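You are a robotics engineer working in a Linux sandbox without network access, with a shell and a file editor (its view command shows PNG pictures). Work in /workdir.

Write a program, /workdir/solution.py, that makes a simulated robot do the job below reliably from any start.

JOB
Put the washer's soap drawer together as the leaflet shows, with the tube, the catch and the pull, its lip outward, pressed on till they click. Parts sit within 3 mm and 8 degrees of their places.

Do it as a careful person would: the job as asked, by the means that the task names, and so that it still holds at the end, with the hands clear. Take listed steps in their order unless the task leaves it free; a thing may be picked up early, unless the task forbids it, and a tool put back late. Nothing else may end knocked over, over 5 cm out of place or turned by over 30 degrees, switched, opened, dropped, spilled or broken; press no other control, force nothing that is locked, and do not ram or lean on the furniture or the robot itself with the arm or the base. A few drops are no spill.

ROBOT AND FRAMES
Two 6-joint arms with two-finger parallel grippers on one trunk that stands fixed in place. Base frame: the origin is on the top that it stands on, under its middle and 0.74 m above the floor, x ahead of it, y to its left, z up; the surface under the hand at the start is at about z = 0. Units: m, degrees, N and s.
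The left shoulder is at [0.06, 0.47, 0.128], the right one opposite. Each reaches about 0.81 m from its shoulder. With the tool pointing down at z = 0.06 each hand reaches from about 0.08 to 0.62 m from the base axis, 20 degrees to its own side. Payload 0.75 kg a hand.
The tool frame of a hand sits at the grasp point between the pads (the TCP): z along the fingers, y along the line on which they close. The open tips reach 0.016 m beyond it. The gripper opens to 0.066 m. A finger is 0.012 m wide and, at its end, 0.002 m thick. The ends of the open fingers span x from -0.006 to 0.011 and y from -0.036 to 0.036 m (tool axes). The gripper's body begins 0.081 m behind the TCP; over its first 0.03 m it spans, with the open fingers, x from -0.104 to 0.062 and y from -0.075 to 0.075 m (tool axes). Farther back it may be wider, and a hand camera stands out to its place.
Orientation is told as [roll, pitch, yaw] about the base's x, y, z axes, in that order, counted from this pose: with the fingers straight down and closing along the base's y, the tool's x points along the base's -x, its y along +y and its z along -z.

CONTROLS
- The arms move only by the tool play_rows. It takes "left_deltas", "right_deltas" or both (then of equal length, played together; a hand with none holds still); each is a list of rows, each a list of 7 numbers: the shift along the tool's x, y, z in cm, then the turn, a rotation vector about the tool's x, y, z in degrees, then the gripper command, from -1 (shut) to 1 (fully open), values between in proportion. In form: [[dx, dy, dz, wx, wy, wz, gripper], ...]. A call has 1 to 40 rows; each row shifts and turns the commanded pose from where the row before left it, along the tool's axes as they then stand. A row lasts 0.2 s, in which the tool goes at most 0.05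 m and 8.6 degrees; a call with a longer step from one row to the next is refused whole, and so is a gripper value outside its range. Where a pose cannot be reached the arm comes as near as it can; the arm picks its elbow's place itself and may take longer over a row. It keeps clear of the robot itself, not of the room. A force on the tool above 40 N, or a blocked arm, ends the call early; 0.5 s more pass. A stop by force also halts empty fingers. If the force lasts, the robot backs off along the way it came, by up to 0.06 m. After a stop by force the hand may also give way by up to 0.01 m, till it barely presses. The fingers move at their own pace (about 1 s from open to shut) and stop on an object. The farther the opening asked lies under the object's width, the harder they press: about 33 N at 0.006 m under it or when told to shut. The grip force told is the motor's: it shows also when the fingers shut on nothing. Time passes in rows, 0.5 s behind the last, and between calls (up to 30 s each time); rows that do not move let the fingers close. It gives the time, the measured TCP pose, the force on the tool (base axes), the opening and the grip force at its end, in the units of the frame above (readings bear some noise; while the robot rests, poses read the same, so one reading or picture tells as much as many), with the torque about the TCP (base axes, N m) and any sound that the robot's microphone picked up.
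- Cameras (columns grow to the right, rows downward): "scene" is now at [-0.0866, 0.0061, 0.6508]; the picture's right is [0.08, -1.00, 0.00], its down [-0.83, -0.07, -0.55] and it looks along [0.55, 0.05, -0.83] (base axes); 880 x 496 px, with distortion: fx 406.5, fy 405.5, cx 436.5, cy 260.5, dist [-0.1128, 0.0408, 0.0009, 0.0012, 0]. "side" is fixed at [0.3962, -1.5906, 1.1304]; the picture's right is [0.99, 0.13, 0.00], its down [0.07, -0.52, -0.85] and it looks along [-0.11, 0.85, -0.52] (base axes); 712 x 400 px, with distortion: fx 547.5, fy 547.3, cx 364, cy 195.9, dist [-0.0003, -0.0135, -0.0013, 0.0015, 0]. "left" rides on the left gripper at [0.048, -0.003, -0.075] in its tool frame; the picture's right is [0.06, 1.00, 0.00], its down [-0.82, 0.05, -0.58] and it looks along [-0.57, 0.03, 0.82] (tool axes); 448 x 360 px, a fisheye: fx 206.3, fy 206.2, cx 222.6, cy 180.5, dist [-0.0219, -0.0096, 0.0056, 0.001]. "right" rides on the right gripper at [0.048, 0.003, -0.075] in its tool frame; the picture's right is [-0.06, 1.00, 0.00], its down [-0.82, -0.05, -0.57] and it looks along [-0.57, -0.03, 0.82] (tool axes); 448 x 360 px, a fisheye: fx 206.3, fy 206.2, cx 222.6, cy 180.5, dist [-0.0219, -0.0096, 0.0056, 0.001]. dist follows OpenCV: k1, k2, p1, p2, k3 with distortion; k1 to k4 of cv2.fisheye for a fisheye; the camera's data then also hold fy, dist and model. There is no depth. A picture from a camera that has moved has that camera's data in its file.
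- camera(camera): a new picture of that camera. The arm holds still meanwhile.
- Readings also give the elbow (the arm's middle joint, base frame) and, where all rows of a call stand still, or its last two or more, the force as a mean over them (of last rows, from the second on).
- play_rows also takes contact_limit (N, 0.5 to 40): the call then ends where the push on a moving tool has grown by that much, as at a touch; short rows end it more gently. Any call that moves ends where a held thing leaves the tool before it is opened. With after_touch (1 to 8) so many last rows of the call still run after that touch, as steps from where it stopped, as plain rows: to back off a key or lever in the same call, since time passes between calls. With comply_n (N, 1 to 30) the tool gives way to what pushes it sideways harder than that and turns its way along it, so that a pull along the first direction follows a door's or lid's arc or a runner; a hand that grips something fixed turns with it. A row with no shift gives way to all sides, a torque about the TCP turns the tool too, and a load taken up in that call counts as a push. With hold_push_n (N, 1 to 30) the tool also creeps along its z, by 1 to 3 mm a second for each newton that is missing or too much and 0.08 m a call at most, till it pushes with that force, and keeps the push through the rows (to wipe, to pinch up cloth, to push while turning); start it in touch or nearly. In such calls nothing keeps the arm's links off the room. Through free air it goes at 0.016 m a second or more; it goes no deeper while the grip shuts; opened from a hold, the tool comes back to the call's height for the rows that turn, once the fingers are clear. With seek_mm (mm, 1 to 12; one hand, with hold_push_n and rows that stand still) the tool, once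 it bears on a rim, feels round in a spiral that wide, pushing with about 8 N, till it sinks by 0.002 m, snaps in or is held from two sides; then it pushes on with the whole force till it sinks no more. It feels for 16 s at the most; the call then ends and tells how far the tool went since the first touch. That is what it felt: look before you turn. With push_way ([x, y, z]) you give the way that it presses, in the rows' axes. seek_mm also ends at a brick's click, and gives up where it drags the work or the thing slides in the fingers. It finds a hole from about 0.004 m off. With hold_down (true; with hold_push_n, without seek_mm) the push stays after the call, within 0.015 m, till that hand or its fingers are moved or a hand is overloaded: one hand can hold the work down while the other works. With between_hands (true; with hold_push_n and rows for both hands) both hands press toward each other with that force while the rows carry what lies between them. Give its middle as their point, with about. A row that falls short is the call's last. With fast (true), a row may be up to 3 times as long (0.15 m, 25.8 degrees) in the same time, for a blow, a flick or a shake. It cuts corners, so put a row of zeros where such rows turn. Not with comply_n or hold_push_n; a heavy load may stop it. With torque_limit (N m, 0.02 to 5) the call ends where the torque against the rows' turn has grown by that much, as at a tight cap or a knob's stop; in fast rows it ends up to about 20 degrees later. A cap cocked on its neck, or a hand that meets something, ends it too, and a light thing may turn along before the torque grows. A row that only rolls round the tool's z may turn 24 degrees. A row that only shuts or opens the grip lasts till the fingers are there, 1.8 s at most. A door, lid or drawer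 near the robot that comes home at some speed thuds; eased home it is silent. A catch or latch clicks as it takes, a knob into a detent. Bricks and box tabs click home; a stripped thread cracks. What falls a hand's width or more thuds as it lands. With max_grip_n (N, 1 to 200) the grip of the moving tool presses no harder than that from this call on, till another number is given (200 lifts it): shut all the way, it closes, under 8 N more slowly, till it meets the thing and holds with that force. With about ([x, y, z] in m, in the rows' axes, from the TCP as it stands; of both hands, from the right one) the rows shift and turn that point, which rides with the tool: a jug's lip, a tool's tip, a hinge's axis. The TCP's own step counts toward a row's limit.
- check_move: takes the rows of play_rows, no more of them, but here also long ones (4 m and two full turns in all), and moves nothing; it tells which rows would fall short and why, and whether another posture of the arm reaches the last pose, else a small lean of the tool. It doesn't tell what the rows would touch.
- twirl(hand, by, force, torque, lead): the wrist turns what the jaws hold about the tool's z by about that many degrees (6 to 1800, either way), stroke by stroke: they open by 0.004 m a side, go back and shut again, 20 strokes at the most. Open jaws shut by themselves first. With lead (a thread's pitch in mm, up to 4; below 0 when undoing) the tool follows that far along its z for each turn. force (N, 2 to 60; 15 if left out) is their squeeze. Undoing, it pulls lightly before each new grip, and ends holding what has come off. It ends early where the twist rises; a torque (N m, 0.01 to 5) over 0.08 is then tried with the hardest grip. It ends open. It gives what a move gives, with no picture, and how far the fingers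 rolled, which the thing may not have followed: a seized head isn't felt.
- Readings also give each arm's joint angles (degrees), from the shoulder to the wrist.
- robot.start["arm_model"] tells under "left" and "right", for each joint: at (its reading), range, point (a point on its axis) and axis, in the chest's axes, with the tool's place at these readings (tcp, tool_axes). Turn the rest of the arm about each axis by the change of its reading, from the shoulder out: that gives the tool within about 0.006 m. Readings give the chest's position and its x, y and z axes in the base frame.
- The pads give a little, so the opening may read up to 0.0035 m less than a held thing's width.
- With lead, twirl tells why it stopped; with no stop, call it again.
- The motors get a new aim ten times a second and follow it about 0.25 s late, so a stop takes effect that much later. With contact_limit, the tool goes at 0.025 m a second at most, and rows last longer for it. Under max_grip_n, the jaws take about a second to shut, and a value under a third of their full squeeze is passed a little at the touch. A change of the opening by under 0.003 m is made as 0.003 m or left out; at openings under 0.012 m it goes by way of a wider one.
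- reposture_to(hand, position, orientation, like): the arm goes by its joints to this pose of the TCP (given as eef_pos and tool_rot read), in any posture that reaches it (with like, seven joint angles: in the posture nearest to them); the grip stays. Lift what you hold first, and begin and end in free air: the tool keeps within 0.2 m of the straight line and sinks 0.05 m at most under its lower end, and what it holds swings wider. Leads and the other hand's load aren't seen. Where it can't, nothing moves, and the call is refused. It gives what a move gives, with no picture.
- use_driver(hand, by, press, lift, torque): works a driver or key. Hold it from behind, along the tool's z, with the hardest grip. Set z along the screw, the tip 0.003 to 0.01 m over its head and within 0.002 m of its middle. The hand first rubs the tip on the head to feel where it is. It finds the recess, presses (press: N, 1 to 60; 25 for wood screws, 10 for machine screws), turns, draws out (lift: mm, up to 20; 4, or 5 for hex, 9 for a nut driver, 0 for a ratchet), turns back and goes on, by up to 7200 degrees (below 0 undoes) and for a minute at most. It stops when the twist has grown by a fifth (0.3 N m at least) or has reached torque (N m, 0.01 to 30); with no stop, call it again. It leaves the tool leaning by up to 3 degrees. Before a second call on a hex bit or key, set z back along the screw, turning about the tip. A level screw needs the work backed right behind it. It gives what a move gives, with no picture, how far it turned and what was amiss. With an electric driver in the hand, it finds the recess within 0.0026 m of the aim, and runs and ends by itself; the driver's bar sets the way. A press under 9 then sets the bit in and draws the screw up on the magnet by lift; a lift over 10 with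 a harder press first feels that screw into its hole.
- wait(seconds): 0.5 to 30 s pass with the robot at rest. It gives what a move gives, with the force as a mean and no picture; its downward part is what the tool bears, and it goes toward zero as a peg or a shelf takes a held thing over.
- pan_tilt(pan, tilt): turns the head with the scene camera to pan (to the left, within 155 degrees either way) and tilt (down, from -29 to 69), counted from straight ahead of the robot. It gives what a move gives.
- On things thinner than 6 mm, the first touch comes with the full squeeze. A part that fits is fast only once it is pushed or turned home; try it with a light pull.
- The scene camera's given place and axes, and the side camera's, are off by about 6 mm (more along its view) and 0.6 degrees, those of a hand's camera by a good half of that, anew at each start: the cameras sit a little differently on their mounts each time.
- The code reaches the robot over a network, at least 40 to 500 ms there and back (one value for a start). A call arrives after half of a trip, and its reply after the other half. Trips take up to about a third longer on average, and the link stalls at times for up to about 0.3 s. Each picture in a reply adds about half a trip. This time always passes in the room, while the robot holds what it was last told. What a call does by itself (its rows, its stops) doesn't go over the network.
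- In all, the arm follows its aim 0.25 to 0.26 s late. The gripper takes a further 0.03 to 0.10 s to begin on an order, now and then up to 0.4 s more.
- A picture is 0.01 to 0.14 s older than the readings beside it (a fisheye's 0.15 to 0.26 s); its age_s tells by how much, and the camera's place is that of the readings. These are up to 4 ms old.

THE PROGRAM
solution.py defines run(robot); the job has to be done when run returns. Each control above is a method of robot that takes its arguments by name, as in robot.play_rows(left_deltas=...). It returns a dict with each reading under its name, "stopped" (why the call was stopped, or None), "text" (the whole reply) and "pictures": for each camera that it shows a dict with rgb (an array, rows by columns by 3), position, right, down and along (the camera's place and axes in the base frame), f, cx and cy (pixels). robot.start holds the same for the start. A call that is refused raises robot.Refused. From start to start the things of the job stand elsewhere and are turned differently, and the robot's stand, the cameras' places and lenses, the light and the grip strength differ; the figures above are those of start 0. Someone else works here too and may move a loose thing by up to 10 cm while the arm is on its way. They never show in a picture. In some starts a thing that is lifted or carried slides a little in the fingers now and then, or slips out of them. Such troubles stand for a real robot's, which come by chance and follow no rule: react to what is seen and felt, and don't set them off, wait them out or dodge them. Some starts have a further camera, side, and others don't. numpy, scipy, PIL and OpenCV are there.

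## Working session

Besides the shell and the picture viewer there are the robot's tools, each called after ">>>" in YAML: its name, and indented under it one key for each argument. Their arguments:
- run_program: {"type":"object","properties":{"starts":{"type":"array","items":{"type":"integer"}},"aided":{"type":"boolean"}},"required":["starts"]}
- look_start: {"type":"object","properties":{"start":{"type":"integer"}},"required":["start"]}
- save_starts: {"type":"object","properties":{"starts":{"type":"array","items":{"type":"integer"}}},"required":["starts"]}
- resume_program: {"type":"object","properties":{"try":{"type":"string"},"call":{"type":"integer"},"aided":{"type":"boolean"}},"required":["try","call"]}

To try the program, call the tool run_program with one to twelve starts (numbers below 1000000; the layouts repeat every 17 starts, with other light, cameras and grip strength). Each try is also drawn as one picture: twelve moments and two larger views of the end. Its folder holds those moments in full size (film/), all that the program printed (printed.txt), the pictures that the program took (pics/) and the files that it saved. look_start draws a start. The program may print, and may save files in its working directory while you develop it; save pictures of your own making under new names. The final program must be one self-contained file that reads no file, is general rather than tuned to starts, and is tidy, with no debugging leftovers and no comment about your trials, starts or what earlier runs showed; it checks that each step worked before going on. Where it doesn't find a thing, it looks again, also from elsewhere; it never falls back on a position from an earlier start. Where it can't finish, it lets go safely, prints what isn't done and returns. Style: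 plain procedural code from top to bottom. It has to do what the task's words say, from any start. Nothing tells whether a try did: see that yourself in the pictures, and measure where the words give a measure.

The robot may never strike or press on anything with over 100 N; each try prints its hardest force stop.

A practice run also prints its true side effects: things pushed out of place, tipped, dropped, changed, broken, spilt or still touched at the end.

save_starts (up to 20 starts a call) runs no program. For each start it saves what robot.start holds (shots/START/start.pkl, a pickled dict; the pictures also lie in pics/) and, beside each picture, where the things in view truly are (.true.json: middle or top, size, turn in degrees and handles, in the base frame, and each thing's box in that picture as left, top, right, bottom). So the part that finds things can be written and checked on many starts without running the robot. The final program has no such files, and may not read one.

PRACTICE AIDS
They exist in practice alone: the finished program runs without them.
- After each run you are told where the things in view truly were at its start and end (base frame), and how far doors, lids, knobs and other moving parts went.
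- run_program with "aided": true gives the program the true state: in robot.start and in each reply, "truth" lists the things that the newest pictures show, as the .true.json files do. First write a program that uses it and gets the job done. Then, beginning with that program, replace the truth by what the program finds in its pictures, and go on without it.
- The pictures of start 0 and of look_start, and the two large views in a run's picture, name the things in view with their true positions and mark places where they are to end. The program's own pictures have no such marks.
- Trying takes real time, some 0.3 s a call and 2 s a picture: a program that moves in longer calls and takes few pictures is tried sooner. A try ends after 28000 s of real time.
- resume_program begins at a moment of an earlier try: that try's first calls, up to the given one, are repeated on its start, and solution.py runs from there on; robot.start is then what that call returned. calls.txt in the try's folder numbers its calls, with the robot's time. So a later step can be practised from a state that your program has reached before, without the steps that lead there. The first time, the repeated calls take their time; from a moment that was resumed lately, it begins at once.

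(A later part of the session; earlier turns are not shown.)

```bash
cd /workdir; ls; ls src dev runs; wc -l src/*; cat build.sh; cat src/a_geometry.py src/b_shapes.py
```

```text
build.sh
dev
pics
runs
shots
solution.py
src
start0
dev:
ba.py
base0.py
body0.py
cal.py
col.py
e1.py
e2.py
e3.py
e4.py
e5.py
e6.py
fing.pkl
fing.py
fing2.py
kin0.py
lay.py
lib.py
mont.py
obs.pkl
obs2.pkl
obs3.pkl
parts.py
survey.pkl
t.py
view.py
vis0.py

runs:
002_start1
003_start0
004_start10
004_start8
005_start6
005_start8
006_start8
007_start1
007_start10
007_start12
007_start3
008_start3
008_start8

src:
a_geometry.py
b_shapes.py
c_vision.py
d_motion.py
e_finding.py
f_calibration.py
y_task.py
z_debug.py
   88 src/a_geometry.py
  111 src/b_shapes.py
  217 src/c_vision.py
  207 src/d_motion.py
  109 src/e_finding.py
  105 src/f_calibration.py
   12 src/y_task.py
   39 src/z_debug.py
  888 total
#!/bin/bash
# build.sh [final]
cd /workdir
if [ "$1" = final ]; then cat src/[a-y]_*.py | grep -v '#DBG' > solution.py; else cat src/[a-z]_*.py > solution.py; fi
python -c "import ast;ast.parse(open('solution.py').read())" && wc -l solution.py
"""Assembles the washer's soap drawer in the order of its leaflet.

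The head camera finds the parts, the hand cameras measure them by fitting their shapes to the
pictures, and every part is looked at again once it is in its place.
Lengths are in metres, except in the shape tables (millimetres). Poses are 4 x 4 matrices.
"""
from types import SimpleNamespace

import cv2
import numpy as np
from scipy.optimize import least_squares
from scipy.spatial import ConvexHull
from scipy.spatial.transform import Rotation

MM = 0.001
DEG = np.pi / 180
HANDS = ('left', 'right')
UP = np.array([0.0, 0.0, 1.0])


# ---------------------------------------------------------------- poses

def shift(x=0.0, y=0.0, z=0.0):
    pose = np.eye(4)
    pose[:3, 3] = x, y, z
    return pose


def twist(change):
    """The pose with this shift (first three numbers) and rotation vector (last three)."""
    pose = shift(*change[:3])
    pose[:3, :3] = cv2.Rodrigues(np.array(change[3:], float))[0]
    return pose


def untwist(pose):
    return np.r_[pose[:3, 3], Rotation.from_matrix(pose[:3, :3]).as_rotvec()]


def turn(axis, degrees):
    change = np.zeros(6)
    change[3 + 'xyz'.index(axis)] = degrees * DEG
    return twist(change)


def inv(pose):
    back = np.eye(4)
    back[:3, :3] = pose[:3, :3].T
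    back[:3, 3] = -pose[:3, :3].T @ pose[:3, 3]
    return back


def apply(pose, points):
    return np.asarray(points) @ pose[:3, :3].T + pose[:3, 3]


def place_of(pose):
    return shift(*pose[:3, 3])


def rotation_of(pose):
    return inv(place_of(pose)) @ pose


def spun(pose, degrees):
    """The pose turned about the vertical through its own origin."""
    return place_of(pose) @ turn('z', degrees) @ rotation_of(pose)


def heading(pose):
    return np.arctan2(pose[1, 0], pose[0, 0]) / DEG


def between(start, end, share):
    spin = untwist(inv(start) @ end)[3:] * share
    return shift(*((end - start)[:3, 3] * share)) @ start @ twist([0, 0, 0, *spin])


def gap(a, b):
    """Distance and angle (degrees) between two poses."""
    change = untwist(inv(a) @ b)
    return np.linalg.norm(change[:3]), np.linalg.norm(change[3:]) / DEG


def unit(vectors):
    return vectors / (np.linalg.norm(vectors, axis=-1, keepdims=True) + 1e-12)


# ---------------------------------------------------------------- shapes

def box(x0, x1, y0, y1, z0, z1):
    return np.array([[x, y, z] for x in (x0, x1) for y in (y0, y1) for z in (z0, z1)]) * MM


def slab(half_x, half_y, z0, z1):
    return box(-half_x, half_x, -half_y, half_y, z0, z1)


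def post(x, y, radius, z0, z1, sides=24):
    angles = np.arange(sides) * 2 * np.pi / sides
    return np.array([[x + radius * np.cos(a), y + radius * np.sin(a), z] for z in (z0, z1) for a in angles]) * MM


def walls(half_x, half_y, height):
    x, y = half_x - 3, half_y - 3
    return [box(-half_x, -x, -half_y, half_y, 0, height), box(x, half_x, -half_y, half_y, 0, height),
            box(-x, x, -half_y, -y, 0, height), box(-x, x, y, half_y, 0, height), slab(x, y, 0, 3)]


def mirrored(solids, axis):
    flip = np.where(np.arange(3) == 'xyz'.index(axis), -1, 1)
    return solids + [solid * flip for solid in solids]


def distance_to(shape, points):
    """How far each point is outside the shape; a lower bound near corners, negative inside."""
    return np.min([(points @ faces[:, :3].T + faces[:, 3]).max(1) for faces in shape.faces], 0)


def make_shape(solids, step=1.5):
    """A union of convex solids, with points along its edges and the two faces that meet at each."""
    shape = SimpleNamespace(solids=solids, faces=[], wires=[], step=step * MM)
    rows = []
    for corners in solids:
        hull = ConvexHull(corners)
        faces = hull.equations
        shape.faces.append(faces[np.unique(faces.round(5) + 0.0, axis=0, return_index=True)[1]])
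        wire = [corners]
        for i, neighbours in enumerate(hull.neighbors):
            for k, j in enumerate(neighbours):
                if j > i and faces[i, :3] @ faces[j, :3] < 0.9995:
                    a, b = corners[np.delete(hull.simplices[i], k)]
                    count = max(1, round(np.linalg.norm(b - a) / shape.step))
                    points = a + np.outer((np.arange(count) + 0.5) / count, b - a)
                    wire.append(points)
                    rows += [[p, (b - a) / count, faces[i, :3], faces[j, :3]] for p in points]
        shape.wires.append(np.vstack(wire))
    point, along, one, other = np.array(rows).transpose(1, 0, 2)
    cosine = (one * other).sum(1, keepdims=True)
    off_one, off_other = unit(other - cosine * one), unit(one - cosine * other)
    probes = (one - off_one, other - off_other, one + other, 2 * off_one - one / 5, 2 * off_other - other / 5)
    real = np.all([distance_to(shape, point + 0.2 * MM * probe) > 0 for probe in probes], 0)
    shape.point, shape.along = point[real], along[real]
    shape.normal = np.stack([one, other], 1)[real]
    shape.inward = -np.stack([off_one, off_other], 1)[real]
    shape.corners = np.vstack(solids)
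    shape.middle = (shape.corners.min(0) + shape.corners.max(0)) / 2
    return shape


def blocks_sight(shape, eye, points, depth=1.0):
    """Whether the shape cuts the rays from the eye through the points, up to depth times their length."""
    blocked = np.zeros(len(points), bool)
    for faces in shape.faces:
        slope = (points - eye) @ faces[:, :3].T
        share = -(faces[:, :3] @ eye + faces[:, 3]) / np.where(np.abs(slope) < 1e-12, 1e-12, slope)
        enter = np.where(slope < 0, share, 0).max(1).clip(0)
        blocked |= enter < np.where(slope >= 0, share, depth).min(1).clip(None, depth)
    return blocked


# The body's y points to its rear; the front's and the pull's y point away from their show side.
BODY = (walls(78.1, 80, 44)
        + mirrored([box(22.7, 25.7, -77, 77, 0, 44), box(48.3, 52.1, -84.5, -80, 0, 40),
                    box(42.2, 58.2, -87, -84.5, 0, 40)], 'x')
        + [box(-22.7, 22.7, -13.6, -11.6, 0, 42), box(25.7, 75.1, 25.6, 27.6, 0, 27),
           box(-13, 13, 80, 96.3, 0, 34), box(-4.4, 4.4, 85.5, 91.5, 34, 44)])
DIVIDER = [slab(23.5, 1.7, 0, 42), slab(14.9, 5.7, 42, 55.5)]
SHAPES = dict(
    body=make_shape(BODY, 3),
    tube=make_shape([post(0, 0, 7.5, 0, 39.7)]),
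    cap=make_shape([post(0, 0, 12.4, 0, 43.6, 32)]),
    cover=make_shape([slab(21.5, 30.5, 0, 4.2), slab(5.7, 16.7, 4.2, 23)]),
    gate=make_shape(DIVIDER),
    divider=make_shape(DIVIDER),
    cup=make_shape(walls(23.5, 23.5, 53.7), 2),
    catch=make_shape([slab(12.9, 7.3, 0, 19.7)]),
    front=make_shape([slab(84.2, 6.9, 0, 56)] + mirrored([post(28, 0, 2.5, 56, 63, 12)], 'x'), 3),
    pull=make_shape([box(-42, 42, -6.7, 6.7, 0, 8), box(-42, 42, -12.6, 6.7, 8, 13.5)], 2),
    holder=make_shape([slab(32, 45, 0, 5)] + mirrored([box(-32, 32, 19, 24.5, 5, 22),
                                                       box(-32, 32, 29.5, 35, 5, 22)], 'y'), 3),
    leaflet=make_shape([np.vstack([box(-210, 210, 0, 6, 0, 1), box(-210, 210, 134, 190, 264, 265),
                                   box(-210, 210, 189, 190, 0, 1)])], 10),
)
COLOURS = dict(body='plain', tube='plain', cap='blue', cover='blue', gate='teal', divider='plain', cup='yellow',
               catch='red', front='plain', pull='black', holder='wood', leaflet='any')

# One finger in the tool's frame, shut; its tip is at z = 16 and its middle at x = FINGER_X.
FINGER_X = 3.0
FINGER = [np.array([[FINGER_X + side * x, y, z] for side in (-1, 1) for x, y, z in
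                    ((4.83, 0.18, 16), (4.83, 2.0, 16), (28.8, 6.76, -53), (19.2, 31.1, -53))]) * MM,
          box(14, 31, 7, 33, -62, -46), box(-30, 22, 3, 45, -85, -53)]
FINGERS = {side: make_shape([solid * [1, side, 1] for solid in FINGER], 3) for side in (-1, 1)}
PALM = make_shape([box(-30, 30, -75, 75, -112, -81), box(-104, -30, -25, 25, -140, -81),
                   box(30, 64, -16, 16, -112, -66), box(-45, 45, -35, 35, -230, -112)], 10)
STAND = make_shape([post(0, 0, 50, 0, 110, 12), np.vstack([post(0, 0, 30, 110, 111, 12), post(-90, 0, 30, 449, 450, 12)])]
                   + mirrored([post(60, 470, 105, 0, 25, 12), post(60, 470, 65, 25, 170, 12), box(-95, 60, 420, 520, 0, 70)], 'y'), 15)
```

```bash
cd /workdir; cat src/c_vision.py src/d_motion.py
```

```text
# ---------------------------------------------------------------- pictures

# Log red/green and log blue/green ratios, counted from those of a colourless thing.
MAT_TINT = np.array([-0.20, -0.20])
TINTS = dict(blue=(-0.65, 0.6), teal=(-1.15, -0.07), yellow=(0.22, -1.27), red=(1.4, -0.1), wood=(0.36, -0.36))


def picture_pose(picture):
    pose = shift(*picture['position'])
    pose[:3, :3] = Rotation.from_matrix(np.c_[picture['right'], picture['down'], picture['along']]).as_matrix()
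    return pose


def make_view(picture, pose):
    """A picture with its camera's pose, its colours measured against the mat, and a mask of usable pixels."""
    rgb = picture['rgb'].astype(np.float32)
    logs = np.log(cv2.GaussianBlur(rgb, (0, 0), 0.9) + 10)
    tint = logs[..., [0, 2]] - logs[..., 1:2]
    greenish = ((tint < -0.09) & (tint > -0.5)).all(2)
    mat = np.median(tint[greenish], 0) if greenish.sum() > 1500 else np.array([-0.19, -0.29])
    rows, columns = np.indices(rgb.shape[:2])
    free = np.zeros(rgb.shape[:2], np.uint8)
    free[4:-4, 4:-4] = 1
    if picture['model'] == 'fisheye':
        free[np.hypot(columns - picture['cx'], rows - picture['cy']) > 212] = 0
    return SimpleNamespace(lens=picture, pose=pose, free=free, rgb=cv2.GaussianBlur(rgb, (0, 0), 0.6),
                           tint=(tint - mat + MAT_TINT).astype(np.float32), maps={})


def colour_map(view, colour):
    """How surely each pixel has this colour, from 0 to 1; 'any' is whatever isn't mat."""
    if colour not in view.maps:
        if colour == 'any':
            sure = np.linalg.norm(view.tint - MAT_TINT, axis=2) / 0.14 - 0.5
        elif colour == 'plain':
            sure = 1.5 - np.linalg.norm(view.tint, axis=2) / 0.14
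        elif colour == 'black':
            mat, light = 1.001 - colour_map(view, 'any'), view.rgb.mean(2)
            shade = light * cv2.blur(mat, (61, 61)) / cv2.blur(mat * light, (61, 61)).clip(1e-3)
            sure = np.maximum(colour_map(view, 'plain'), 3 - 5 * shade)
        else:
            a, b = unit(np.array(TINTS[colour]))
            sure = (view.tint @ [a, b] - 1.6 * np.abs(view.tint @ [-b, a])) / (0.3 * np.hypot(*TINTS[colour]))
        view.maps[colour] = sure.clip(0, 1).astype(np.float32)
    return view.maps[colour]


def project(view, points):
    x, y, z = np.moveaxis(apply(inv(view.pose), points), -1, 0)
    lens, k = view.lens, view.lens['dist']
    if lens['model'] == 'fisheye':
        radius = np.hypot(x, y) + 1e-12
        angle = np.arctan2(radius, z)
        gain = angle * np.polyval([k[3], k[2], k[1], k[0], 1], angle ** 2) / radius
        u, v = x * gain, y * gain
    else:
        x, y = x / z.clip(MM), y / z.clip(MM)
        square = x * x + y * y
        gain = np.polyval([k[4], k[1], k[0], 1], square)
        u = x * gain + 2 * k[2] * x * y + k[3] * (square + 2 * x * x)
        v = y * gain + 2 * k[3] * x * y + k[2] * (square + 2 * y * y)
    return np.stack([lens['f'] * u + lens['cx'], lens['fy'] * v + lens['cy']], -1)


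def sample(image, pixels, smooth=cv2.INTER_LINEAR):
    flat = pixels.reshape(-1, 2).astype(np.float32)
    table = np.resize(flat, (len(flat) // 1000 + 1, 1000, 2))
    values = cv2.remap(image, table, None, smooth).reshape(table.size // 2, -1)
    return values[:len(flat)].reshape(pixels.shape[:-1] + image.shape[2:])


def silhouette(view, shape, pose, margin=0):
    mask = np.zeros_like(view.free)
    for wire in shape.wires:
        pixels = project(view, apply(pose, wire)).clip(-3000, 3000).round().astype(np.int32)
        cv2.fillConvexPoly(mask, cv2.convexHull(pixels), 1)
    return cv2.dilate(mask, cv2.getStructuringElement(cv2.MORPH_ELLIPSE, (2 * margin + 1,) * 2))


def without(view, things, margin=3):
    """The same view with these (shape, pose) pairs masked out."""
    free = view.free.copy()
    for shape, pose in things:
        free[silhouette(view, shape, pose, margin) > 0] = 0
    return SimpleNamespace(**{**vars(view), 'free': free})


def seen_edges(view, shape, pose, kind, screens=()):
    """Visible edge points with their picture normals, which point off the face that shows.

    kind is 'outline' (against the background), 'rim' (of high top faces) or 'all'.
    """
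    eye = (inv(pose) @ view.pose)[:3, 3]
    facing = ((eye - shape.point)[:, None] * shape.normal).sum(2) > 0
    contour = facing[:, 0] != facing[:, 1]
    crease = facing.all(1) & ((shape.normal[:, 0] * shape.normal[:, 1]).sum(1) < 0.8)
    face = np.where(contour, facing[:, 1], shape.normal[:, 1, 2] > shape.normal[:, 0, 2]).astype(int)
    index = np.arange(len(face))
    keep = contour if kind == 'outline' else contour | crease
    if kind == 'rim':
        keep = keep & (shape.normal[index, face, 2] > 0.9) & (shape.point[:, 2] > 39 * MM)
    index = index[keep]
    inward = shape.inward[index, face[index]]
    if kind == 'outline':
        hidden = blocks_sight(shape, eye, shape.point[index] + 0.7 * MM * unit(shape.normal[index].sum(1)), 9.0)
    else:
        hidden = blocks_sight(shape, eye, shape.point[index] + 0.2 * MM * shape.normal[index].sum(1))
    points = apply(pose, shape.point[index])
    for screen, screen_pose in screens:
        hidden |= blocks_sight(screen, (inv(screen_pose) @ view.pose)[:3, 3], apply(inv(screen_pose), points), 0.99)
    index, inward, points = index[~hidden], inward[~hidden], points[~hidden]
    pixels = project(view, points)
    along = project(view, points + shape.along[index] @ pose[:3, :3].T) - pixels
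    normal = unit(along[:, ::-1] * [-1, 1])
    normal *= -np.sign(((project(view, points + 0.1 * MM * inward @ pose[:3, :3].T) - pixels) * normal).sum(1))[:, None]
    return SimpleNamespace(point=points, pixel=pixels, normal=normal, length=np.linalg.norm(along, axis=1),
                           contour=contour[index], free=sample(view.free, pixels, cv2.INTER_NEAREST) > 0)


def edge_offsets(image, edges, reach, sign=0):
    """Offset and strength of the best edge within reach pixels; sign 1 wants a brighter inside, -1 a darker."""
    steps = np.arange(-reach - 1, reach + 1.01, 0.5)
    line = edges.pixel[:, None] + steps[:, None] * edges.normal[:, None]
    aside = (edges.normal[:, ::-1] * [-1.2, 1.2])[:, None]
    profile = np.atleast_3d(sum(sample(image, line + k * aside, cv2.INTER_CUBIC) for k in (-1, 0, 1)) / 3)
    drop = profile[:, :-2] - profile[:, 2:]
    slope = np.where(sign * drop.sum(2) < 0, 0, np.linalg.norm(drop, axis=2))
    before, here, after, steps = slope[:, :-2], slope[:, 1:-1], slope[:, 2:], steps[2:-2]
    peaks = np.where((here >= before) & (here > after), here * np.exp(-(steps / reach) ** 2), 0)
    best = np.arange(len(peaks)), peaks.argmax(1)
    bend = np.minimum(before[best] - 2 * here[best] + after[best], -1e-6)
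    offset = steps[best[1]] + (0.25 * (before[best] - after[best]) / bend).clip(-0.5, 0.5)
    return offset, np.where(peaks[best] > 0, here[best], 0)


def pixel_rates(view, points):
    """Pixels per metre of each point's motion along the three axes."""
    pixels = project(view, points)
    return np.stack([project(view, points + 1e-5 * axis) - pixels for axis in np.eye(3)], 1) * 1e5


def solve_change(rates, offsets, weights, reach, doubt, so_far):
    """A robust least-squares step, held back by the doubt about each of its six numbers."""
    change, prior = np.zeros(6), 1 / np.square(doubt)
    for _ in range(5):
        trust = weights / (1 + ((offsets - rates @ change) / max(reach / 3, 0.5)) ** 2) ** 2
        change = np.linalg.solve((rates.T * trust) @ rates + np.diag(prior), (rates.T * trust) @ offsets - prior * so_far)
    return change


def fit_shape(views, name, pose, doubt, reaches, anchor=None, screens=(), coarse=0):
    """Moves the shape onto its edges in the views; the first `coarse` rounds go by its colour alone.

    doubt is in mm and degrees along the anchor's axes. Returns the pose and the share of edges found.
    """
    shape = SHAPES[name]
    anchor = shift(*apply(pose, shape.middle)) if anchor is None else anchor
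    doubt = np.array(doubt) * np.repeat([MM, DEG], 3)
    total, start, found = np.zeros(6), pose, 0.0
    for number, reach in enumerate(reaches):
        rows = []
        for view in views:
            if number < coarse:
                kind, image, sign = 'outline', colour_map(view, COLOURS[name]) * 60, 1
            elif name == 'body':
                kind, image, sign = 'rim', view.rgb[..., [0, 2]].mean(2), 1
            else:
                kind, image, sign = 'all', view.rgb, 0
            edges = seen_edges(view, shape, pose, kind, screens)
            if edges.free.sum() < 8:
                continue
            offset, strength = edge_offsets(image, edges, reach, sign)
            rate = (pixel_rates(view, edges.point) * edges.normal[:, None]).sum(2) @ anchor[:3, :3]
            length = edges.length * edges.free * np.where(edges.contour | (kind == 'rim'), 1, 0.4)
            rows.append(np.c_[rate, np.cross(apply(inv(anchor), edges.point), rate), offset, strength, length])
        if not rows:
            return pose, 0.0
        rows = np.vstack(rows)
        rates, (offset, strength, length) = rows[:, :6], rows[:, 6:].T
        change = solve_change(rates, offset, 0.6 * length * (strength / 14).clip(0, 1) ** 2, reach, doubt, total)
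        total += change
        pose = anchor @ twist(total) @ inv(anchor) @ start
        found = np.average((np.abs(offset - rates @ change) < 0.9) & (strength > 4), weights=length + 1e-9)
    return pose, found


def outline_match(view, name, pose, moves, screens=()):
    """For each shift of the pose, how well the outline parts the thing's colour from its surroundings."""
    edges = seen_edges(view, SHAPES[name], pose, 'outline', screens)
    if len(edges.point) < 6:
        return np.zeros(len(moves))
    some = slice(None, None, max(1, len(edges.point) // 60))
    pixels = edges.pixel[some] + np.einsum('ma,nak->mnk', moves, pixel_rates(view, edges.point[some]))
    step = edges.normal[some] * np.clip(np.sqrt(edges.length.sum()) / 6, 1.5, 4)
    own = colour_map(view, COLOURS[name])
    contrast = (sample(own, pixels - step) - 0.75 * sample(own, pixels + step)
                - 0.25 * sample(colour_map(view, 'any'), pixels + step))
    weight = edges.length[some] * sample(view.free, pixels, cv2.INTER_NEAREST)
    return (contrast * weight).sum(1) / (0.7 * weight.sum(1) + 0.3 * edges.length[some].sum())


def grid(span, step):
    """Level shifts of up to span either way."""
    ticks = np.arange(-round(span / step), round(span / step) + 1) * step
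    return np.array([[x, y, 0] for x in ticks for y in ticks])


def search(view, name, poses, moves, screens=()):
    """The best match among the poses under any of the shifts, as (score, pose)."""
    best = (-1.0, poses[0])
    for pose in poses:
        scores = outline_match(view, name, pose, moves, screens)
        if scores.max() > best[0]:
            best = (scores.max(), shift(*moves[scores.argmax()]) @ pose)
    return best


# ---------------------------------------------------------------- arms

# Joints: waist, shoulder, elbow, forearm roll, wrist pitch, wrist roll.
UPPER_ARM, FOREARM, WRIST = 0.3059, 0.3, 0.1997
LIMITS = np.array([[-170, -85, 14, -165, 12, -168], [170, 78, 158, 165, 120, 168]]) * DEG
FRICTION = np.array([0.2, 0.42, 0.5, 0.55, 0.25, 0.2]) * DEG
RUN_UP = np.array([0.5, 0.7, 0.7, 0.7, -0.8, 0.9]) * DEG
FULL_OPENING = 0.066
DOWN = turn('y', 180)
TOOL_AXES = np.array([[0, 0, 1, 0], [0, 1, 0, 0], [-1, 0, 0, 0], [0, 0, 0, 1.0]])

# robot: the controls; arms: what is known of each arm; places: where each thing is; fitted: parts put in.
job = SimpleNamespace(robot=None, arms={}, places={}, fitted=[])


class Setback(Exception):
    """A step didn't work, and has to be begun again from a new look."""


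def tool_from_joints(arm, joints):
    waist, shoulder, elbow, roll, pitch, spin = joints / DEG
    return (shift(*arm.shoulder) @ turn('z', waist) @ turn('y', shoulder - 90) @ shift(UPPER_ARM) @ turn('y', elbow)
            @ shift(FOREARM) @ turn('x', roll) @ turn('y', pitch) @ turn('x', spin) @ shift(WRIST) @ TOOL_AXES)


def joints_from_tool(arm, pose):
    """The elbow-up joint angles for a pose; beyond its reach the arm is given as straight."""
    x, y, z = pose[:3, 3] - WRIST * pose[:3, 2] - arm.shoulder
    elbow = np.arccos(np.clip((x * x + y * y + z * z - UPPER_ARM ** 2 - FOREARM ** 2) / (2 * UPPER_ARM * FOREARM), -1, 1))
    waist = np.arctan2(y, x)
    shoulder = np.arctan2(np.hypot(x, y), z) - np.arctan2(FOREARM * np.sin(elbow), UPPER_ARM + FOREARM * np.cos(elbow))
    hand = (turn('z', waist / DEG) @ turn('y', (shoulder + elbow) / DEG - 90)).T @ rotation_of(pose) @ TOOL_AXES.T
    return np.array([waist, shoulder, elbow, np.arctan2(hand[1, 0], -hand[2, 0]),
                     np.arccos(hand[0, 0].clip(-1, 1)), np.arctan2(hand[0, 1], hand[0, 2])])


def true_tool(arm, joints=None):
    """Where the tool really is at these joint readings, by default the present ones."""
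    return arm.base @ tool_from_joints(arm, (arm.joints if joints is None else joints) + arm.offsets) @ arm.flange


def joints_for(arm, pose):
    return joints_from_tool(arm, inv(arm.base) @ pose @ inv(arm.flange)) - arm.offsets


def joint_margin(arm, pose):
    """Degrees left to the nearest joint limit; negative where the pose is out of reach."""
    joints = joints_for(arm, pose)
    return min((joints - LIMITS[0]).min(), (LIMITS[1] - joints).min()) / DEG


def take_readings(reply):
    for arm in job.arms.values():
        angles = Rotation.from_euler('xyz', reply[arm.name + '_tool_rot'], degrees=True).as_rotvec()
        arm.reading = twist([*reply[arm.name + '_eef_pos'], *angles]) @ DOWN
        arm.joints = joints_from_tool(arm, arm.reading)
        arm.width = reply[arm.name + '_gripper_width']
        arm.force = np.array(reply[arm.name + '_ft_force'])


def wake_up(robot):
    job.robot, job.places, job.fitted = robot, {}, []
    for name, side in zip(HANDS, (1, -1)):
        job.arms[name] = SimpleNamespace(
            name=name, side=side, shoulder=np.array([0.06, 0.47 * side, 0.128]), grip=1.0, load=None, hold=None,
            base=np.eye(4), flange=np.eye(4), offsets=np.zeros(6), sag=np.zeros(6))
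    take_readings(robot.start)
    for arm in job.arms.values():
        arm.command = arm.reading
        arm.mount = inv(arm.reading) @ picture_pose(robot.start['pictures'][arm.name])


def play(arm, commands, **options):
    """Sends joint commands, a row for each, and keeps track of the commanded pose."""
    rows = []
    for joints in commands:
        start, end = arm.command, tool_from_joints(arm, joints)
        distance, angle = gap(start, end)
        count = int(max(distance / 0.047, angle / 8.2)) + 1
        for step in range(count):
            pose = between(start, end, (step + 1) / count)
            change = untwist(inv(arm.command) @ pose)
            rows.append([*(change[:3] * 100).tolist(), *(change[3:] / DEG).tolist(), float(arm.grip)])
            arm.command = pose
    for first in range(0, len(rows), 40):
        reply = job.robot.play_rows(**{arm.name + '_deltas': rows[first:first + 40]}, **options)
        take_readings(reply)
        if reply['stopped']:
            arm.command = arm.reading
            raise Setback(reply['stopped'])
    return reply


def commanded(arm):
    return joints_from_tool(arm, arm.command)


def follow(arm, path, rest=0):
    """Takes the joints along a path, leading each by its friction so that they all start together."""
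    path = np.array(path)
    way = np.clip(np.diff(np.vstack([arm.joints, path]), axis=0) / (0.03 * DEG), -1, 1)
    commands = list(path + arm.sag + FRICTION * way)
    return play(arm, commands + commands[-1:] * rest)


def eased(count):
    return (1 - np.cos(np.pi * np.arange(1, count + 1) / count)) / 4 + np.arange(1, count + 1) / (2 * count)


def straight(arm, pose, step=8 * MM, rest=0):
    start = true_tool(arm)
    distance, angle = gap(start, pose)
    count = int(max(distance / step, angle / 3)) + 1
    return follow(arm, [joints_for(arm, between(start, pose, share)) for share in eased(count)], rest)


def settle(arm, pose, tolerance, tries=4, tip=0.016):
    """Comes down on a pose from just above it, again and again till the point `tip` along z is within tolerance."""
    goal = joints_for(arm, pose)
    for attempt in range(tries):
        follow(arm, [goal - RUN_UP * share for share in (1.1, 1, 0.8, 0.6, 0.4, 0.25, 0.12, 0)], 1)
        miss = apply(true_tool(arm), [0, 0, tip]) - apply(pose, [0, 0, tip])
        arm.sag += (goal - arm.joints) * (1.0 if np.linalg.norm(miss) > 2.5 * MM else 0.5)
        note('settle', attempt, miss / MM, (goal - arm.joints) / DEG)  #DBG
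        if np.hypot(*miss[:2]) < tolerance and abs(miss[2]) < 2 * tolerance + 0.5 * MM:
            break


def set_opening(arm, opening):
    arm.grip = np.clip(2 * opening / FULL_OPENING - 1, -1, 1)
    return play(arm, [commanded(arm)])


def fingers_at(pose, opening):
    return [(FINGERS[side], pose @ shift(y=side * opening / 2)) for side in (-1, 1)]


def obstacles(*but):
    return [(STAND, np.eye(4))] + [(SHAPES[name], pose) for name, pose in job.places.items() if name not in but]


def clearance(moving, fixed, enough=30 * MM):
    """The least distance between two lists of (shape, pose) pairs, up to `enough`."""
    least = enough
    for shape, pose in moving:
        corners = apply(pose, shape.corners)
        for other, other_pose in fixed:
            others = apply(other_pose, other.corners)
            if np.maximum(corners.min(0) - others.max(0), others.min(0) - corners.max(0)).max() < least:
                seen_from_other = inv(other_pose) @ pose
                least = min(least, distance_to(other, apply(seen_from_other, shape.point)).min(),
                            distance_to(shape, apply(inv(seen_from_other), other.point)).min())
    return least


def hand_at(pose, opening):
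    return fingers_at(pose, opening) + [(PALM, pose)]


def lowest(things):
    return min(apply(pose, shape.corners)[:, 2].min() for shape, pose in things)


def room_for(arm, pose):
    """The room that the hand and its load have at a pose."""
    moving = hand_at(pose, arm.width) + ([(SHAPES[arm.load], pose @ arm.hold)] if arm.load else [])
    return min(lowest(moving), clearance(moving, obstacles(arm.load)))


def raised(arm, joints, height, radius):
    """Joints with the wrist at least this high and at most this far out, and the hand turned as before."""
    pose = tool_from_joints(arm, joints)
    out = pose[:3, 3] - WRIST * pose[:3, 2] - arm.shoulder
    rise = max(0.0, height - pose[2, 3])
    radius = min(radius, np.sqrt(max(0.585 ** 2 - (out[2] + rise) ** 2, 0.04)))
    pull_in = min(0.0, radius / np.hypot(*out[:2]) - 1)
    return np.clip(joints_from_tool(arm, shift(*(out[:2] * pull_in), rise) @ pose), *LIMITS)


def travel(arm, pose, rest=0):
    """Goes to a pose by the lowest way that keeps clear of everything."""
    goal = joints_for(arm, pose)
    wanted = min(20 * MM, room_for(arm, true_tool(arm)) - 2 * MM, room_for(arm, pose) - 2 * MM)
    best = None
    for height, radius in ((0, 1), (0.1, 1), (0.14, 1), (0.18, 1), (0.18, 0.42), (0.24, 0.33)):
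        stops = [arm.joints, raised(arm, arm.joints, height, radius), raised(arm, goal, height, radius), goal]
        path = []
        for start, end in zip(stops, stops[1:]):
            distance, angle = gap(tool_from_joints(arm, start), tool_from_joints(arm, end))
            count = int(np.ceil(max(distance / 0.028, angle / 6, np.abs(end - start).max() / (6 * DEG)) - 0.02))
            path += [start + (end - start) * share for share in eased(count)] if count else []
        path.append(goal)
        room = min(room_for(arm, true_tool(arm, joints)) for joints in path)
        if best is None or room > best[0] + MM:
            best = (room, path)
        if room >= wanted:
            break
    note('travel', arm.name, pose[:3, 3] / MM, 'room', best[0] / MM, wanted / MM, height, len(best[1]))  #DBG
    follow(arm, best[1], rest)


def park(arm):
    pose = shift(0.2, 0.44 * arm.side, 0.24) @ DOWN
    if gap(true_tool(arm), pose)[0] > 0.03:
        travel(arm, pose)
```

```bash
cd /workdir; cat src/e_finding.py src/f_calibration.py src/y_task.py src/z_debug.py dev/lib.py
```

```text
# ---------------------------------------------------------------- finding things

UPRIGHT, ON_SIDE = np.eye(4), turn('x', 90)
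RESTS = dict(body=[UPRIGHT], holder=[UPRIGHT], front=[UPRIGHT], cup=[UPRIGHT], cover=[UPRIGHT], cap=[UPRIGHT],
             catch=[ON_SIDE, UPRIGHT], pull=[UPRIGHT], tube=[ON_SIDE, UPRIGHT])
HOLDER_SLOTS = [shift(0, y * MM, 5 * MM) for y in (-27, 27)]
ON_TABLE = (15, 15, 0.3, 0.1, 0.1, 15)


def resting(name, rotation):
    """The thing turned this way, lying on the table with its middle over the origin."""
    corners = apply(rotation, SHAPES[name].corners)
    return shift(*-apply(rotation, SHAPES[name].middle)[:2], -corners[:, 2].min()) @ rotation


def middle_of(name, pose=None):
    return apply(job.places[name] if pose is None else pose, SHAPES[name].middle)


def about_middle(name, pose, rotation):
    centre = shift(*middle_of(name, pose))
    return centre @ rotation @ inv(centre) @ pose


def headings(name, rest):
    reach = np.linalg.norm(apply(resting(name, rest), SHAPES[name].corners)[:, :2], axis=1).max()
    if name in ('tube', 'cap') and rest is UPRIGHT:
        return [0]
    return np.arange(0, 180, np.clip(0.55 / reach, 6, 30))


def likely_spots(view, name, pose):
    """Places on the table where the picture has a patch of the thing's colour and about its size."""
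    half = np.ptp(apply(pose, SHAPES[name].corners), axis=0) / 2
    x, y = np.meshgrid(np.arange(-0.1, 0.62, 2 * MM), np.arange(-0.6, 0.6, 2 * MM))
    points = np.dstack([x, y, np.full_like(x, half[2])])
    ahead = unit(points - view.pose[:3, 3]) @ view.pose[:3, 2] > 0.5
    patch = (sample(colour_map(view, COLOURS[name]) * view.free, project(view, points)) > 0.5) & ahead
    patch = cv2.morphologyEx(patch.astype(np.uint8), cv2.MORPH_CLOSE, np.ones((3, 3), np.uint8))
    depth = cv2.distanceTransform(patch, cv2.DIST_L2, 5) * 2 * MM
    narrow = min(half[:2])
    ridge = ((depth >= cv2.dilate(depth, np.ones((9, 9), np.uint8)) - 0.5 * MM)
             & (depth > (0.25 if name == 'holder' else 0.6) * narrow) & (depth < 1.3 * np.hypot(narrow, half[2]) + 3 * MM))
    points, spots = points[ridge][np.argsort(-depth[ridge])], []
    points = points[distance_to(STAND, points) > 0]
    while len(points):
        spots.append(points[0, :2])
        points = points[np.linalg.norm(points - points[0], axis=1) > 20 * MM]
    return spots


def scan(view, name):
    """The best match for a thing anywhere on the table, as (score, pose)."""
    best = (0.0, None)
    for rest in RESTS[name]:
        pose = resting(name, rest)
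        moves = grid(0.04 if name in ('holder', 'body') else 0.02, (4 if name in ('holder', 'body', 'front') else 2.5) * MM)
        for spot in likely_spots(view, name, pose):
            poses = [shift(*spot) @ turn('z', angle) @ pose for angle in headings(name, rest)]
            best = max(best, search(view, name, poses, moves), key=lambda match: match[0])
    if best[1] is None:
        return best
    pose = fit_shape([view], name, best[1], ON_TABLE, (4, 3, 2), coarse=3)[0]
    return outline_match(view, name, pose, np.zeros((1, 3)))[0], pose


def find_leaflet(view):
    poses = [shift(x, y) @ turn('z', angle) for x in (0.42, 0.5, 0.58) for y in (-0.16, -0.08, 0, 0.08, 0.16)
             for angle in range(-114, -65, 4)]
    return search(view, 'leaflet', poses, grid(0.04, 5 * MM))[1]


def turn_body_right(view, pose, quarters, doubt, reaches, screens=()):
    """Tries the body turned by these quarter turns, and gives the fit with the most rim found."""
    fits = [fit_shape([view], 'body', spun(pose, 90 * quarter), doubt, reaches, screens=screens, coarse=2)
            for quarter in quarters]
    note('quarters', [round(fit[1], 2) for fit in fits])  #DBG
    return max(fits, key=lambda fit: fit[1])


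def scene_view():
    picture = job.robot.camera(camera='scene')['pictures']['scene']
    return make_view(picture, picture_pose(picture))


def hand_view(arm):
    picture = job.robot.camera(camera=arm.name)['pictures'][arm.name]
    tool = true_tool(arm)
    return without(make_view(picture, tool @ arm.mount), fingers_at(tool, arm.width), 2)


def survey(view):
    """Everything that this view of the table shows, big things first."""
    found = {'leaflet': find_leaflet(view)}
    rest = without(view, [(SHAPES['leaflet'], found['leaflet'])], 0)
    for name in RESTS:
        score, pose = scan(view if COLOURS[name] in ('yellow', 'wood') else rest, name)
        note('scan', name, score)  #DBG
        if score > 0.4:
            if name == 'body':
                pose = turn_body_right(view, pose, range(4), ON_TABLE, (4, 3, 2, 2))[0]
            found[name] = pose
            if name == 'holder':
                slots = sorted((pose @ slot for slot in HOLDER_SLOTS), key=lambda slot: search(view, 'gate', [slot], grid(0.006, 2 * MM))[0])
                found['divider'], found['gate'] = slots
            rest = without(rest, [(SHAPES[other], found[other]) for other in found if other != 'leaflet'], 2)
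    return found


# ---------------------------------------------------------------- calibration

def finger_edges(view, opening):
    """Points on the inner edges, tips and outer edges of both fingers, in the tool's frame."""
    points, along, inside = [], [], []
    for side in (-1, 1):
        corner = FINGER[0] * [1, side, 1] + [0, side * opening / 2, 0]
        for a, b, shares in ((0, 2, np.linspace(0.03, 0.8, 40)), (0, 4, np.linspace(0.15, 0.85, 8)),
                             (5, 7, np.linspace(0.03, 0.48, 25))):
            points.append(corner[a] + np.outer(shares, corner[b] - corner[a]))
            along.append(np.tile(unit(corner[b] - corner[a]), (len(shares), 1)))
            inside.append(np.tile([FINGER_X * MM, side * (opening / 2 + 4 * MM), 0], (len(shares), 1)))
    points, along, inside = np.vstack(points), np.vstack(along), np.vstack(inside)
    pixels = project(view, points)
    normal = unit((project(view, points + MM * along) - pixels)[:, ::-1] * [-1, 1])
    normal *= -np.sign(((project(view, inside) - pixels) * normal).sum(1))[:, None]
    return SimpleNamespace(point=points, pixel=pixels, normal=normal)


def calibrate_mount(arm):
    """Finds the camera's place on the hand from where it sees the fingers at two openings."""
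    shots = []
    for opening in (0.024, FULL_OPENING):
        set_opening(arm, opening)
        play(arm, [commanded(arm)])
        view = hand_view(arm)
        shots.append((view, view.rgb.max(2).clip(0, 110), arm.width))
    total, nominal = np.zeros(6), arm.mount
    anchor = place_of(nominal)
    for reach in (24, 18, 12, 8, 5, 3, 2, 2):
        rows = []
        for view, image, opening in shots:
            view.pose = arm.mount
            edges = finger_edges(view, opening)
            offset, strength = edge_offsets(image, edges, reach, -1)
            rate = (pixel_rates(view, edges.point) * edges.normal[:, None]).sum(2)
            rows.append(np.c_[rate, np.cross(edges.point - nominal[:3, 3], rate), offset, strength])
        rows = np.vstack(rows)
        total += solve_change(rows[:, :6], rows[:, 6], 0.5 * (rows[:, 7] / 25).clip(0, 1) ** 2, 1.5 * reach,
                              np.repeat([4 * MM, 0.35 * DEG], 3), total)
        arm.mount = anchor @ inv(twist(total)) @ inv(anchor) @ nominal
    note('mount', arm.name, -total / np.repeat([MM, DEG], 3), np.median(np.abs(rows[:, 6])))  #DBG


def look_pose(arm, target, distance, yaw, tilt):
    """The tool pose that has the target this far from the camera, in the part of the picture clear of the fingers."""
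    rotation = turn('z', yaw) @ turn('y', -tilt) @ DOWN
    seen_at = arm.mount[:3, 3] + distance * unit(np.array([-0.2, 0, 1]))
    return shift(*(target - apply(rotation, seen_at))) @ rotation


def best_look(arm, target, distance, yaw=None, tilt=0, spread=180):
    """A reachable, clear pose to see the target from, as near as may be to this yaw and tilt (None: the present yaw)."""
    yaw = heading(true_tool(arm) @ DOWN) if yaw is None else yaw
    options = [(abs(swing) / 40 + abs(lean) / 12 + farther / 0.03,
                look_pose(arm, target, distance + farther, yaw + swing, tilt + lean))
               for swing in range(-spread, spread + 1, 15) for lean in (0, 10, -10, 20, -20, 35) for farther in (0, 0.03, 0.07)]
    for _, pose in sorted(options, key=lambda option: option[0]):
        if joint_margin(arm, pose) > 3 and room_for(arm, pose) > 20 * MM:
            return pose
    return None


def fit_calibration(arm, sightings):
    """Joint offsets and small shifts of base and flange that make the body's sightings agree."""
    def adopt(values):
        arm.offsets, arm.flange = values[:6] * DEG, twist(values[6:12] * np.repeat([MM, DEG], 3))
        arm.base = shift(*values[12:15] * MM)
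        return spun(first_guess, values[15])

    def errors(values):
        body = adopt(values)
        misses = [untwist(inv(body) @ true_tool(arm, joints) @ arm.mount @ seen) for joints, seen in sightings]
        return np.r_[(np.array(misses) / np.repeat([0.4 * MM, 0.15 * DEG], 3)).ravel(), values / doubt]

    first_guess = job.places['body']
    doubt = np.array([1, 1, 1, 3, 3, 3, 0.7, 0.7, 0.7, 0.4, 0.4, 0.4, 15, 15, 1.5, 2])
    values = least_squares(errors, np.zeros(16)).x
    misses = errors(values)[:-16].reshape(-1, 6)
    note('calibration', arm.name, values, np.abs(misses).max(1))  #DBG
    return adopt(values), np.abs(misses).max(1)


def calibrate_arm(arm):
    """Looks at the body from several sides, since the joint readings are some degrees off."""
    sightings, body = [], job.places['body']
    outward = np.arctan2(*(body[:3, 3] - arm.shoulder)[1::-1]) / DEG
    for yaw, tilt in ((0, 10), (0, 35), (-60, 25), (-110, 0), (-50, -10), (50, -10), (110, 0), (60, 25)):
        pose = best_look(arm, middle_of('body', body), 0.2, outward + yaw, tilt, 45)
        if pose is None:
            continue
        travel(arm, pose, 2)
        view = hand_view(arm)
        span = 0.012 if len(sightings) > 1 else 0.045
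        match = search(view, 'body', [spun(body, angle) for angle in (-7, 0, 7)], grid(span, 3 * MM))[1]
        seen, found = turn_body_right(view, match, (0,) if sightings else range(4), (20, 20, 10, 4, 4, 8), (12, 8, 5, 3, 2, 2))
        show(view, [('body', seen)], f'cal {found:.2f}')  #DBG
        if found > 0.6:
            if not sightings:
                job.places['body'] = spun(body, 90 * round((heading(seen) - heading(body)) / 90))
            sightings.append((arm.joints, inv(view.pose) @ seen))
            body = fit_calibration(arm, sightings)[0]
    job.places['body'] = body


def run(robot):
    wake_up(robot)
    for arm in job.arms.values():
        park(arm)
    robot.pan_tilt(pan=0, tilt=60)
    view = scene_view()
    job.places = survey(view)
    show(view, list(job.places.items()), 'survey')  #DBG
    for arm in job.arms.values():
        calibrate_mount(arm)
        calibrate_arm(arm)
        park(arm)


# ================= debugging wrapper
import pickle, time, traceback, os
np.set_printoptions(precision=2, suppress=True, linewidth=250)
_D = SimpleNamespace(n=0, pic=0, log=None, t0=time.time(), truth={}, clock=0)
def note(*a):
    if _D.log is None: _D.log = open('notes.txt', 'a')
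    _D.log.write(f'[{_D.n} {_D.clock:.0f}s] ' + ' '.join(f'{v:.2f}' if isinstance(v, (float, np.floating)) else str(v) for v in a) + '\n'); _D.log.flush()
def show(view, items, text=''):
    sc = 2
    im = cv2.resize((255*(view.lens['rgb'][:, :, ::-1]/255.)**0.7).astype(np.uint8), None, fx=sc, fy=sc, interpolation=cv2.INTER_CUBIC)
    for n, T in items:
        e = seen_edges(view, SHAPES[n], T, 'rim' if n == 'body' else 'all')
        for u, s_ in zip(e.pixel[e.free], e.contour[e.free]): cv2.circle(im, tuple(((u+.5)*sc*16-8).astype(int)), 11, (0, 0, 255) if s_ else (255, 0, 255), -1, cv2.LINE_AA, 4)
    if view.lens['model'] == 'fisheye': im = im[::-1, ::-1][220:].copy()
    _D.pic += 1; cv2.putText(im, f'{_D.pic} c{_D.n} {text}', (3, 18), 0, 0.7, (0, 255, 255), 2)
    os.makedirs('shown', exist_ok=True); cv2.imwrite(f'shown/{_D.pic:03d}.jpg', im, [1, 90]); note('shown', _D.pic, text)
class _Proxy:
    def __init__(s, r): s.r = r; s.start = r.start
    def __getattr__(s, name):
        f = getattr(s.r, name)
        if not callable(f): return f
        def g(**k):
            _D.n += 1; r = f(**k); _D.clock = r.get('clock', _D.clock)
            for t in r.get('truth') or []: _D.truth[t['name']] = t
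            if name == 'camera':
                os.makedirs('raw', exist_ok=True)
                pickle.dump(dict(pic=r['pictures'][k['camera']], cam=k['camera'], arms=job.arms, places=job.places, fitted=job.fitted, truth=_D.truth), open(f'raw/{_D.n:04d}.pkl', 'wb'))
            else:
                extra = [l for l in r['text'].split('\n') if l.strip() and not l.startswith(('left_', 'right_', 'chest', 'head', 'clock'))]
                if r.get('stopped') or len(extra) > 1 or (extra and 'ound' in extra[0]): note('REPLY', name, r.get('stopped'), extra)
            return r
        return g
_run = run
def run(robot):
    try: _run(_Proxy(robot))
    except Exception: note(traceback.format_exc()); print(traceback.format_exc()[-600:])
    print('real', round(time.time()-_D.t0), 'cpu', round(time.process_time()), 'calls', _D.n)
import glob,pickle,json,sys,time
for _f in sorted(glob.glob('/workdir/src/[a-y]_*.py')): exec(compile(open(_f).read(),_f,'exec'))
sys.path.insert(0,'/workdir/dev'); from mont import mont
np.set_printoptions(precision=2,suppress=True,linewidth=200)
TN=dict(body='soap drawer body',tube='siphon tube',cap='siphon cap',cover='softener cover',gate='liquid gate',divider='soak divider',cup='bleach cup',catch='release catch',front='drawer front',pull='drawer pull',holder='divider holder',leaflet='soap drawer leaflet')
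def true_pose(n,t):
    T=shift(*t['centre'])@turn('z',t['yaw']+90*(n=='tube'))@(turn('x',90) if t['tilt']>45 else np.eye(4))@shift(*-SHAPES[n].middle)
    return T
def overlay(view,items,sc=2,crop=None,gam=0.7,text='',kind='all'):
    im=cv2.resize((255*(view.lens['rgb'][:,:,::-1]/255.)**gam).astype(np.uint8),None,fx=sc,fy=sc,interpolation=cv2.INTER_CUBIC)
    cs,_=cv2.findContours(cv2.resize(view.free,None,fx=sc,fy=sc,interpolation=cv2.INTER_NEAREST),cv2.RETR_LIST,cv2.CHAIN_APPROX_NONE); cv2.drawContours(im,cs,-1,(0,200,200),1)
    for sh,T in items:
        sh=SHAPES[sh] if isinstance(sh,str) else sh
        e=seen_edges(view,sh,T,'rim' if sh is SHAPES['body'] and kind=='all' else kind)
        for u,s_ in zip(e.pixel[e.free],e.contour[e.free]): cv2.circle(im,tuple(((u+.5)*sc*16-8).astype(int)),12,(0,0,255) if s_ else (255,0,255),-1,cv2.LINE_AA,4)
    if crop: im=im[int(crop[1]*sc):int(crop[3]*sc),int(crop[0]*sc):int(crop[2]*sc)]
    if view.lens['model']=='fisheye': im=im[::-1,::-1].copy()
    cv2.putText(im,text,(3,14),0,0.5,(0,255,255),1); return im
def note(*a): print(*[round(float(v),2) if isinstance(v,(float,np.floating)) else v for v in a])
def show(*a): pass
```

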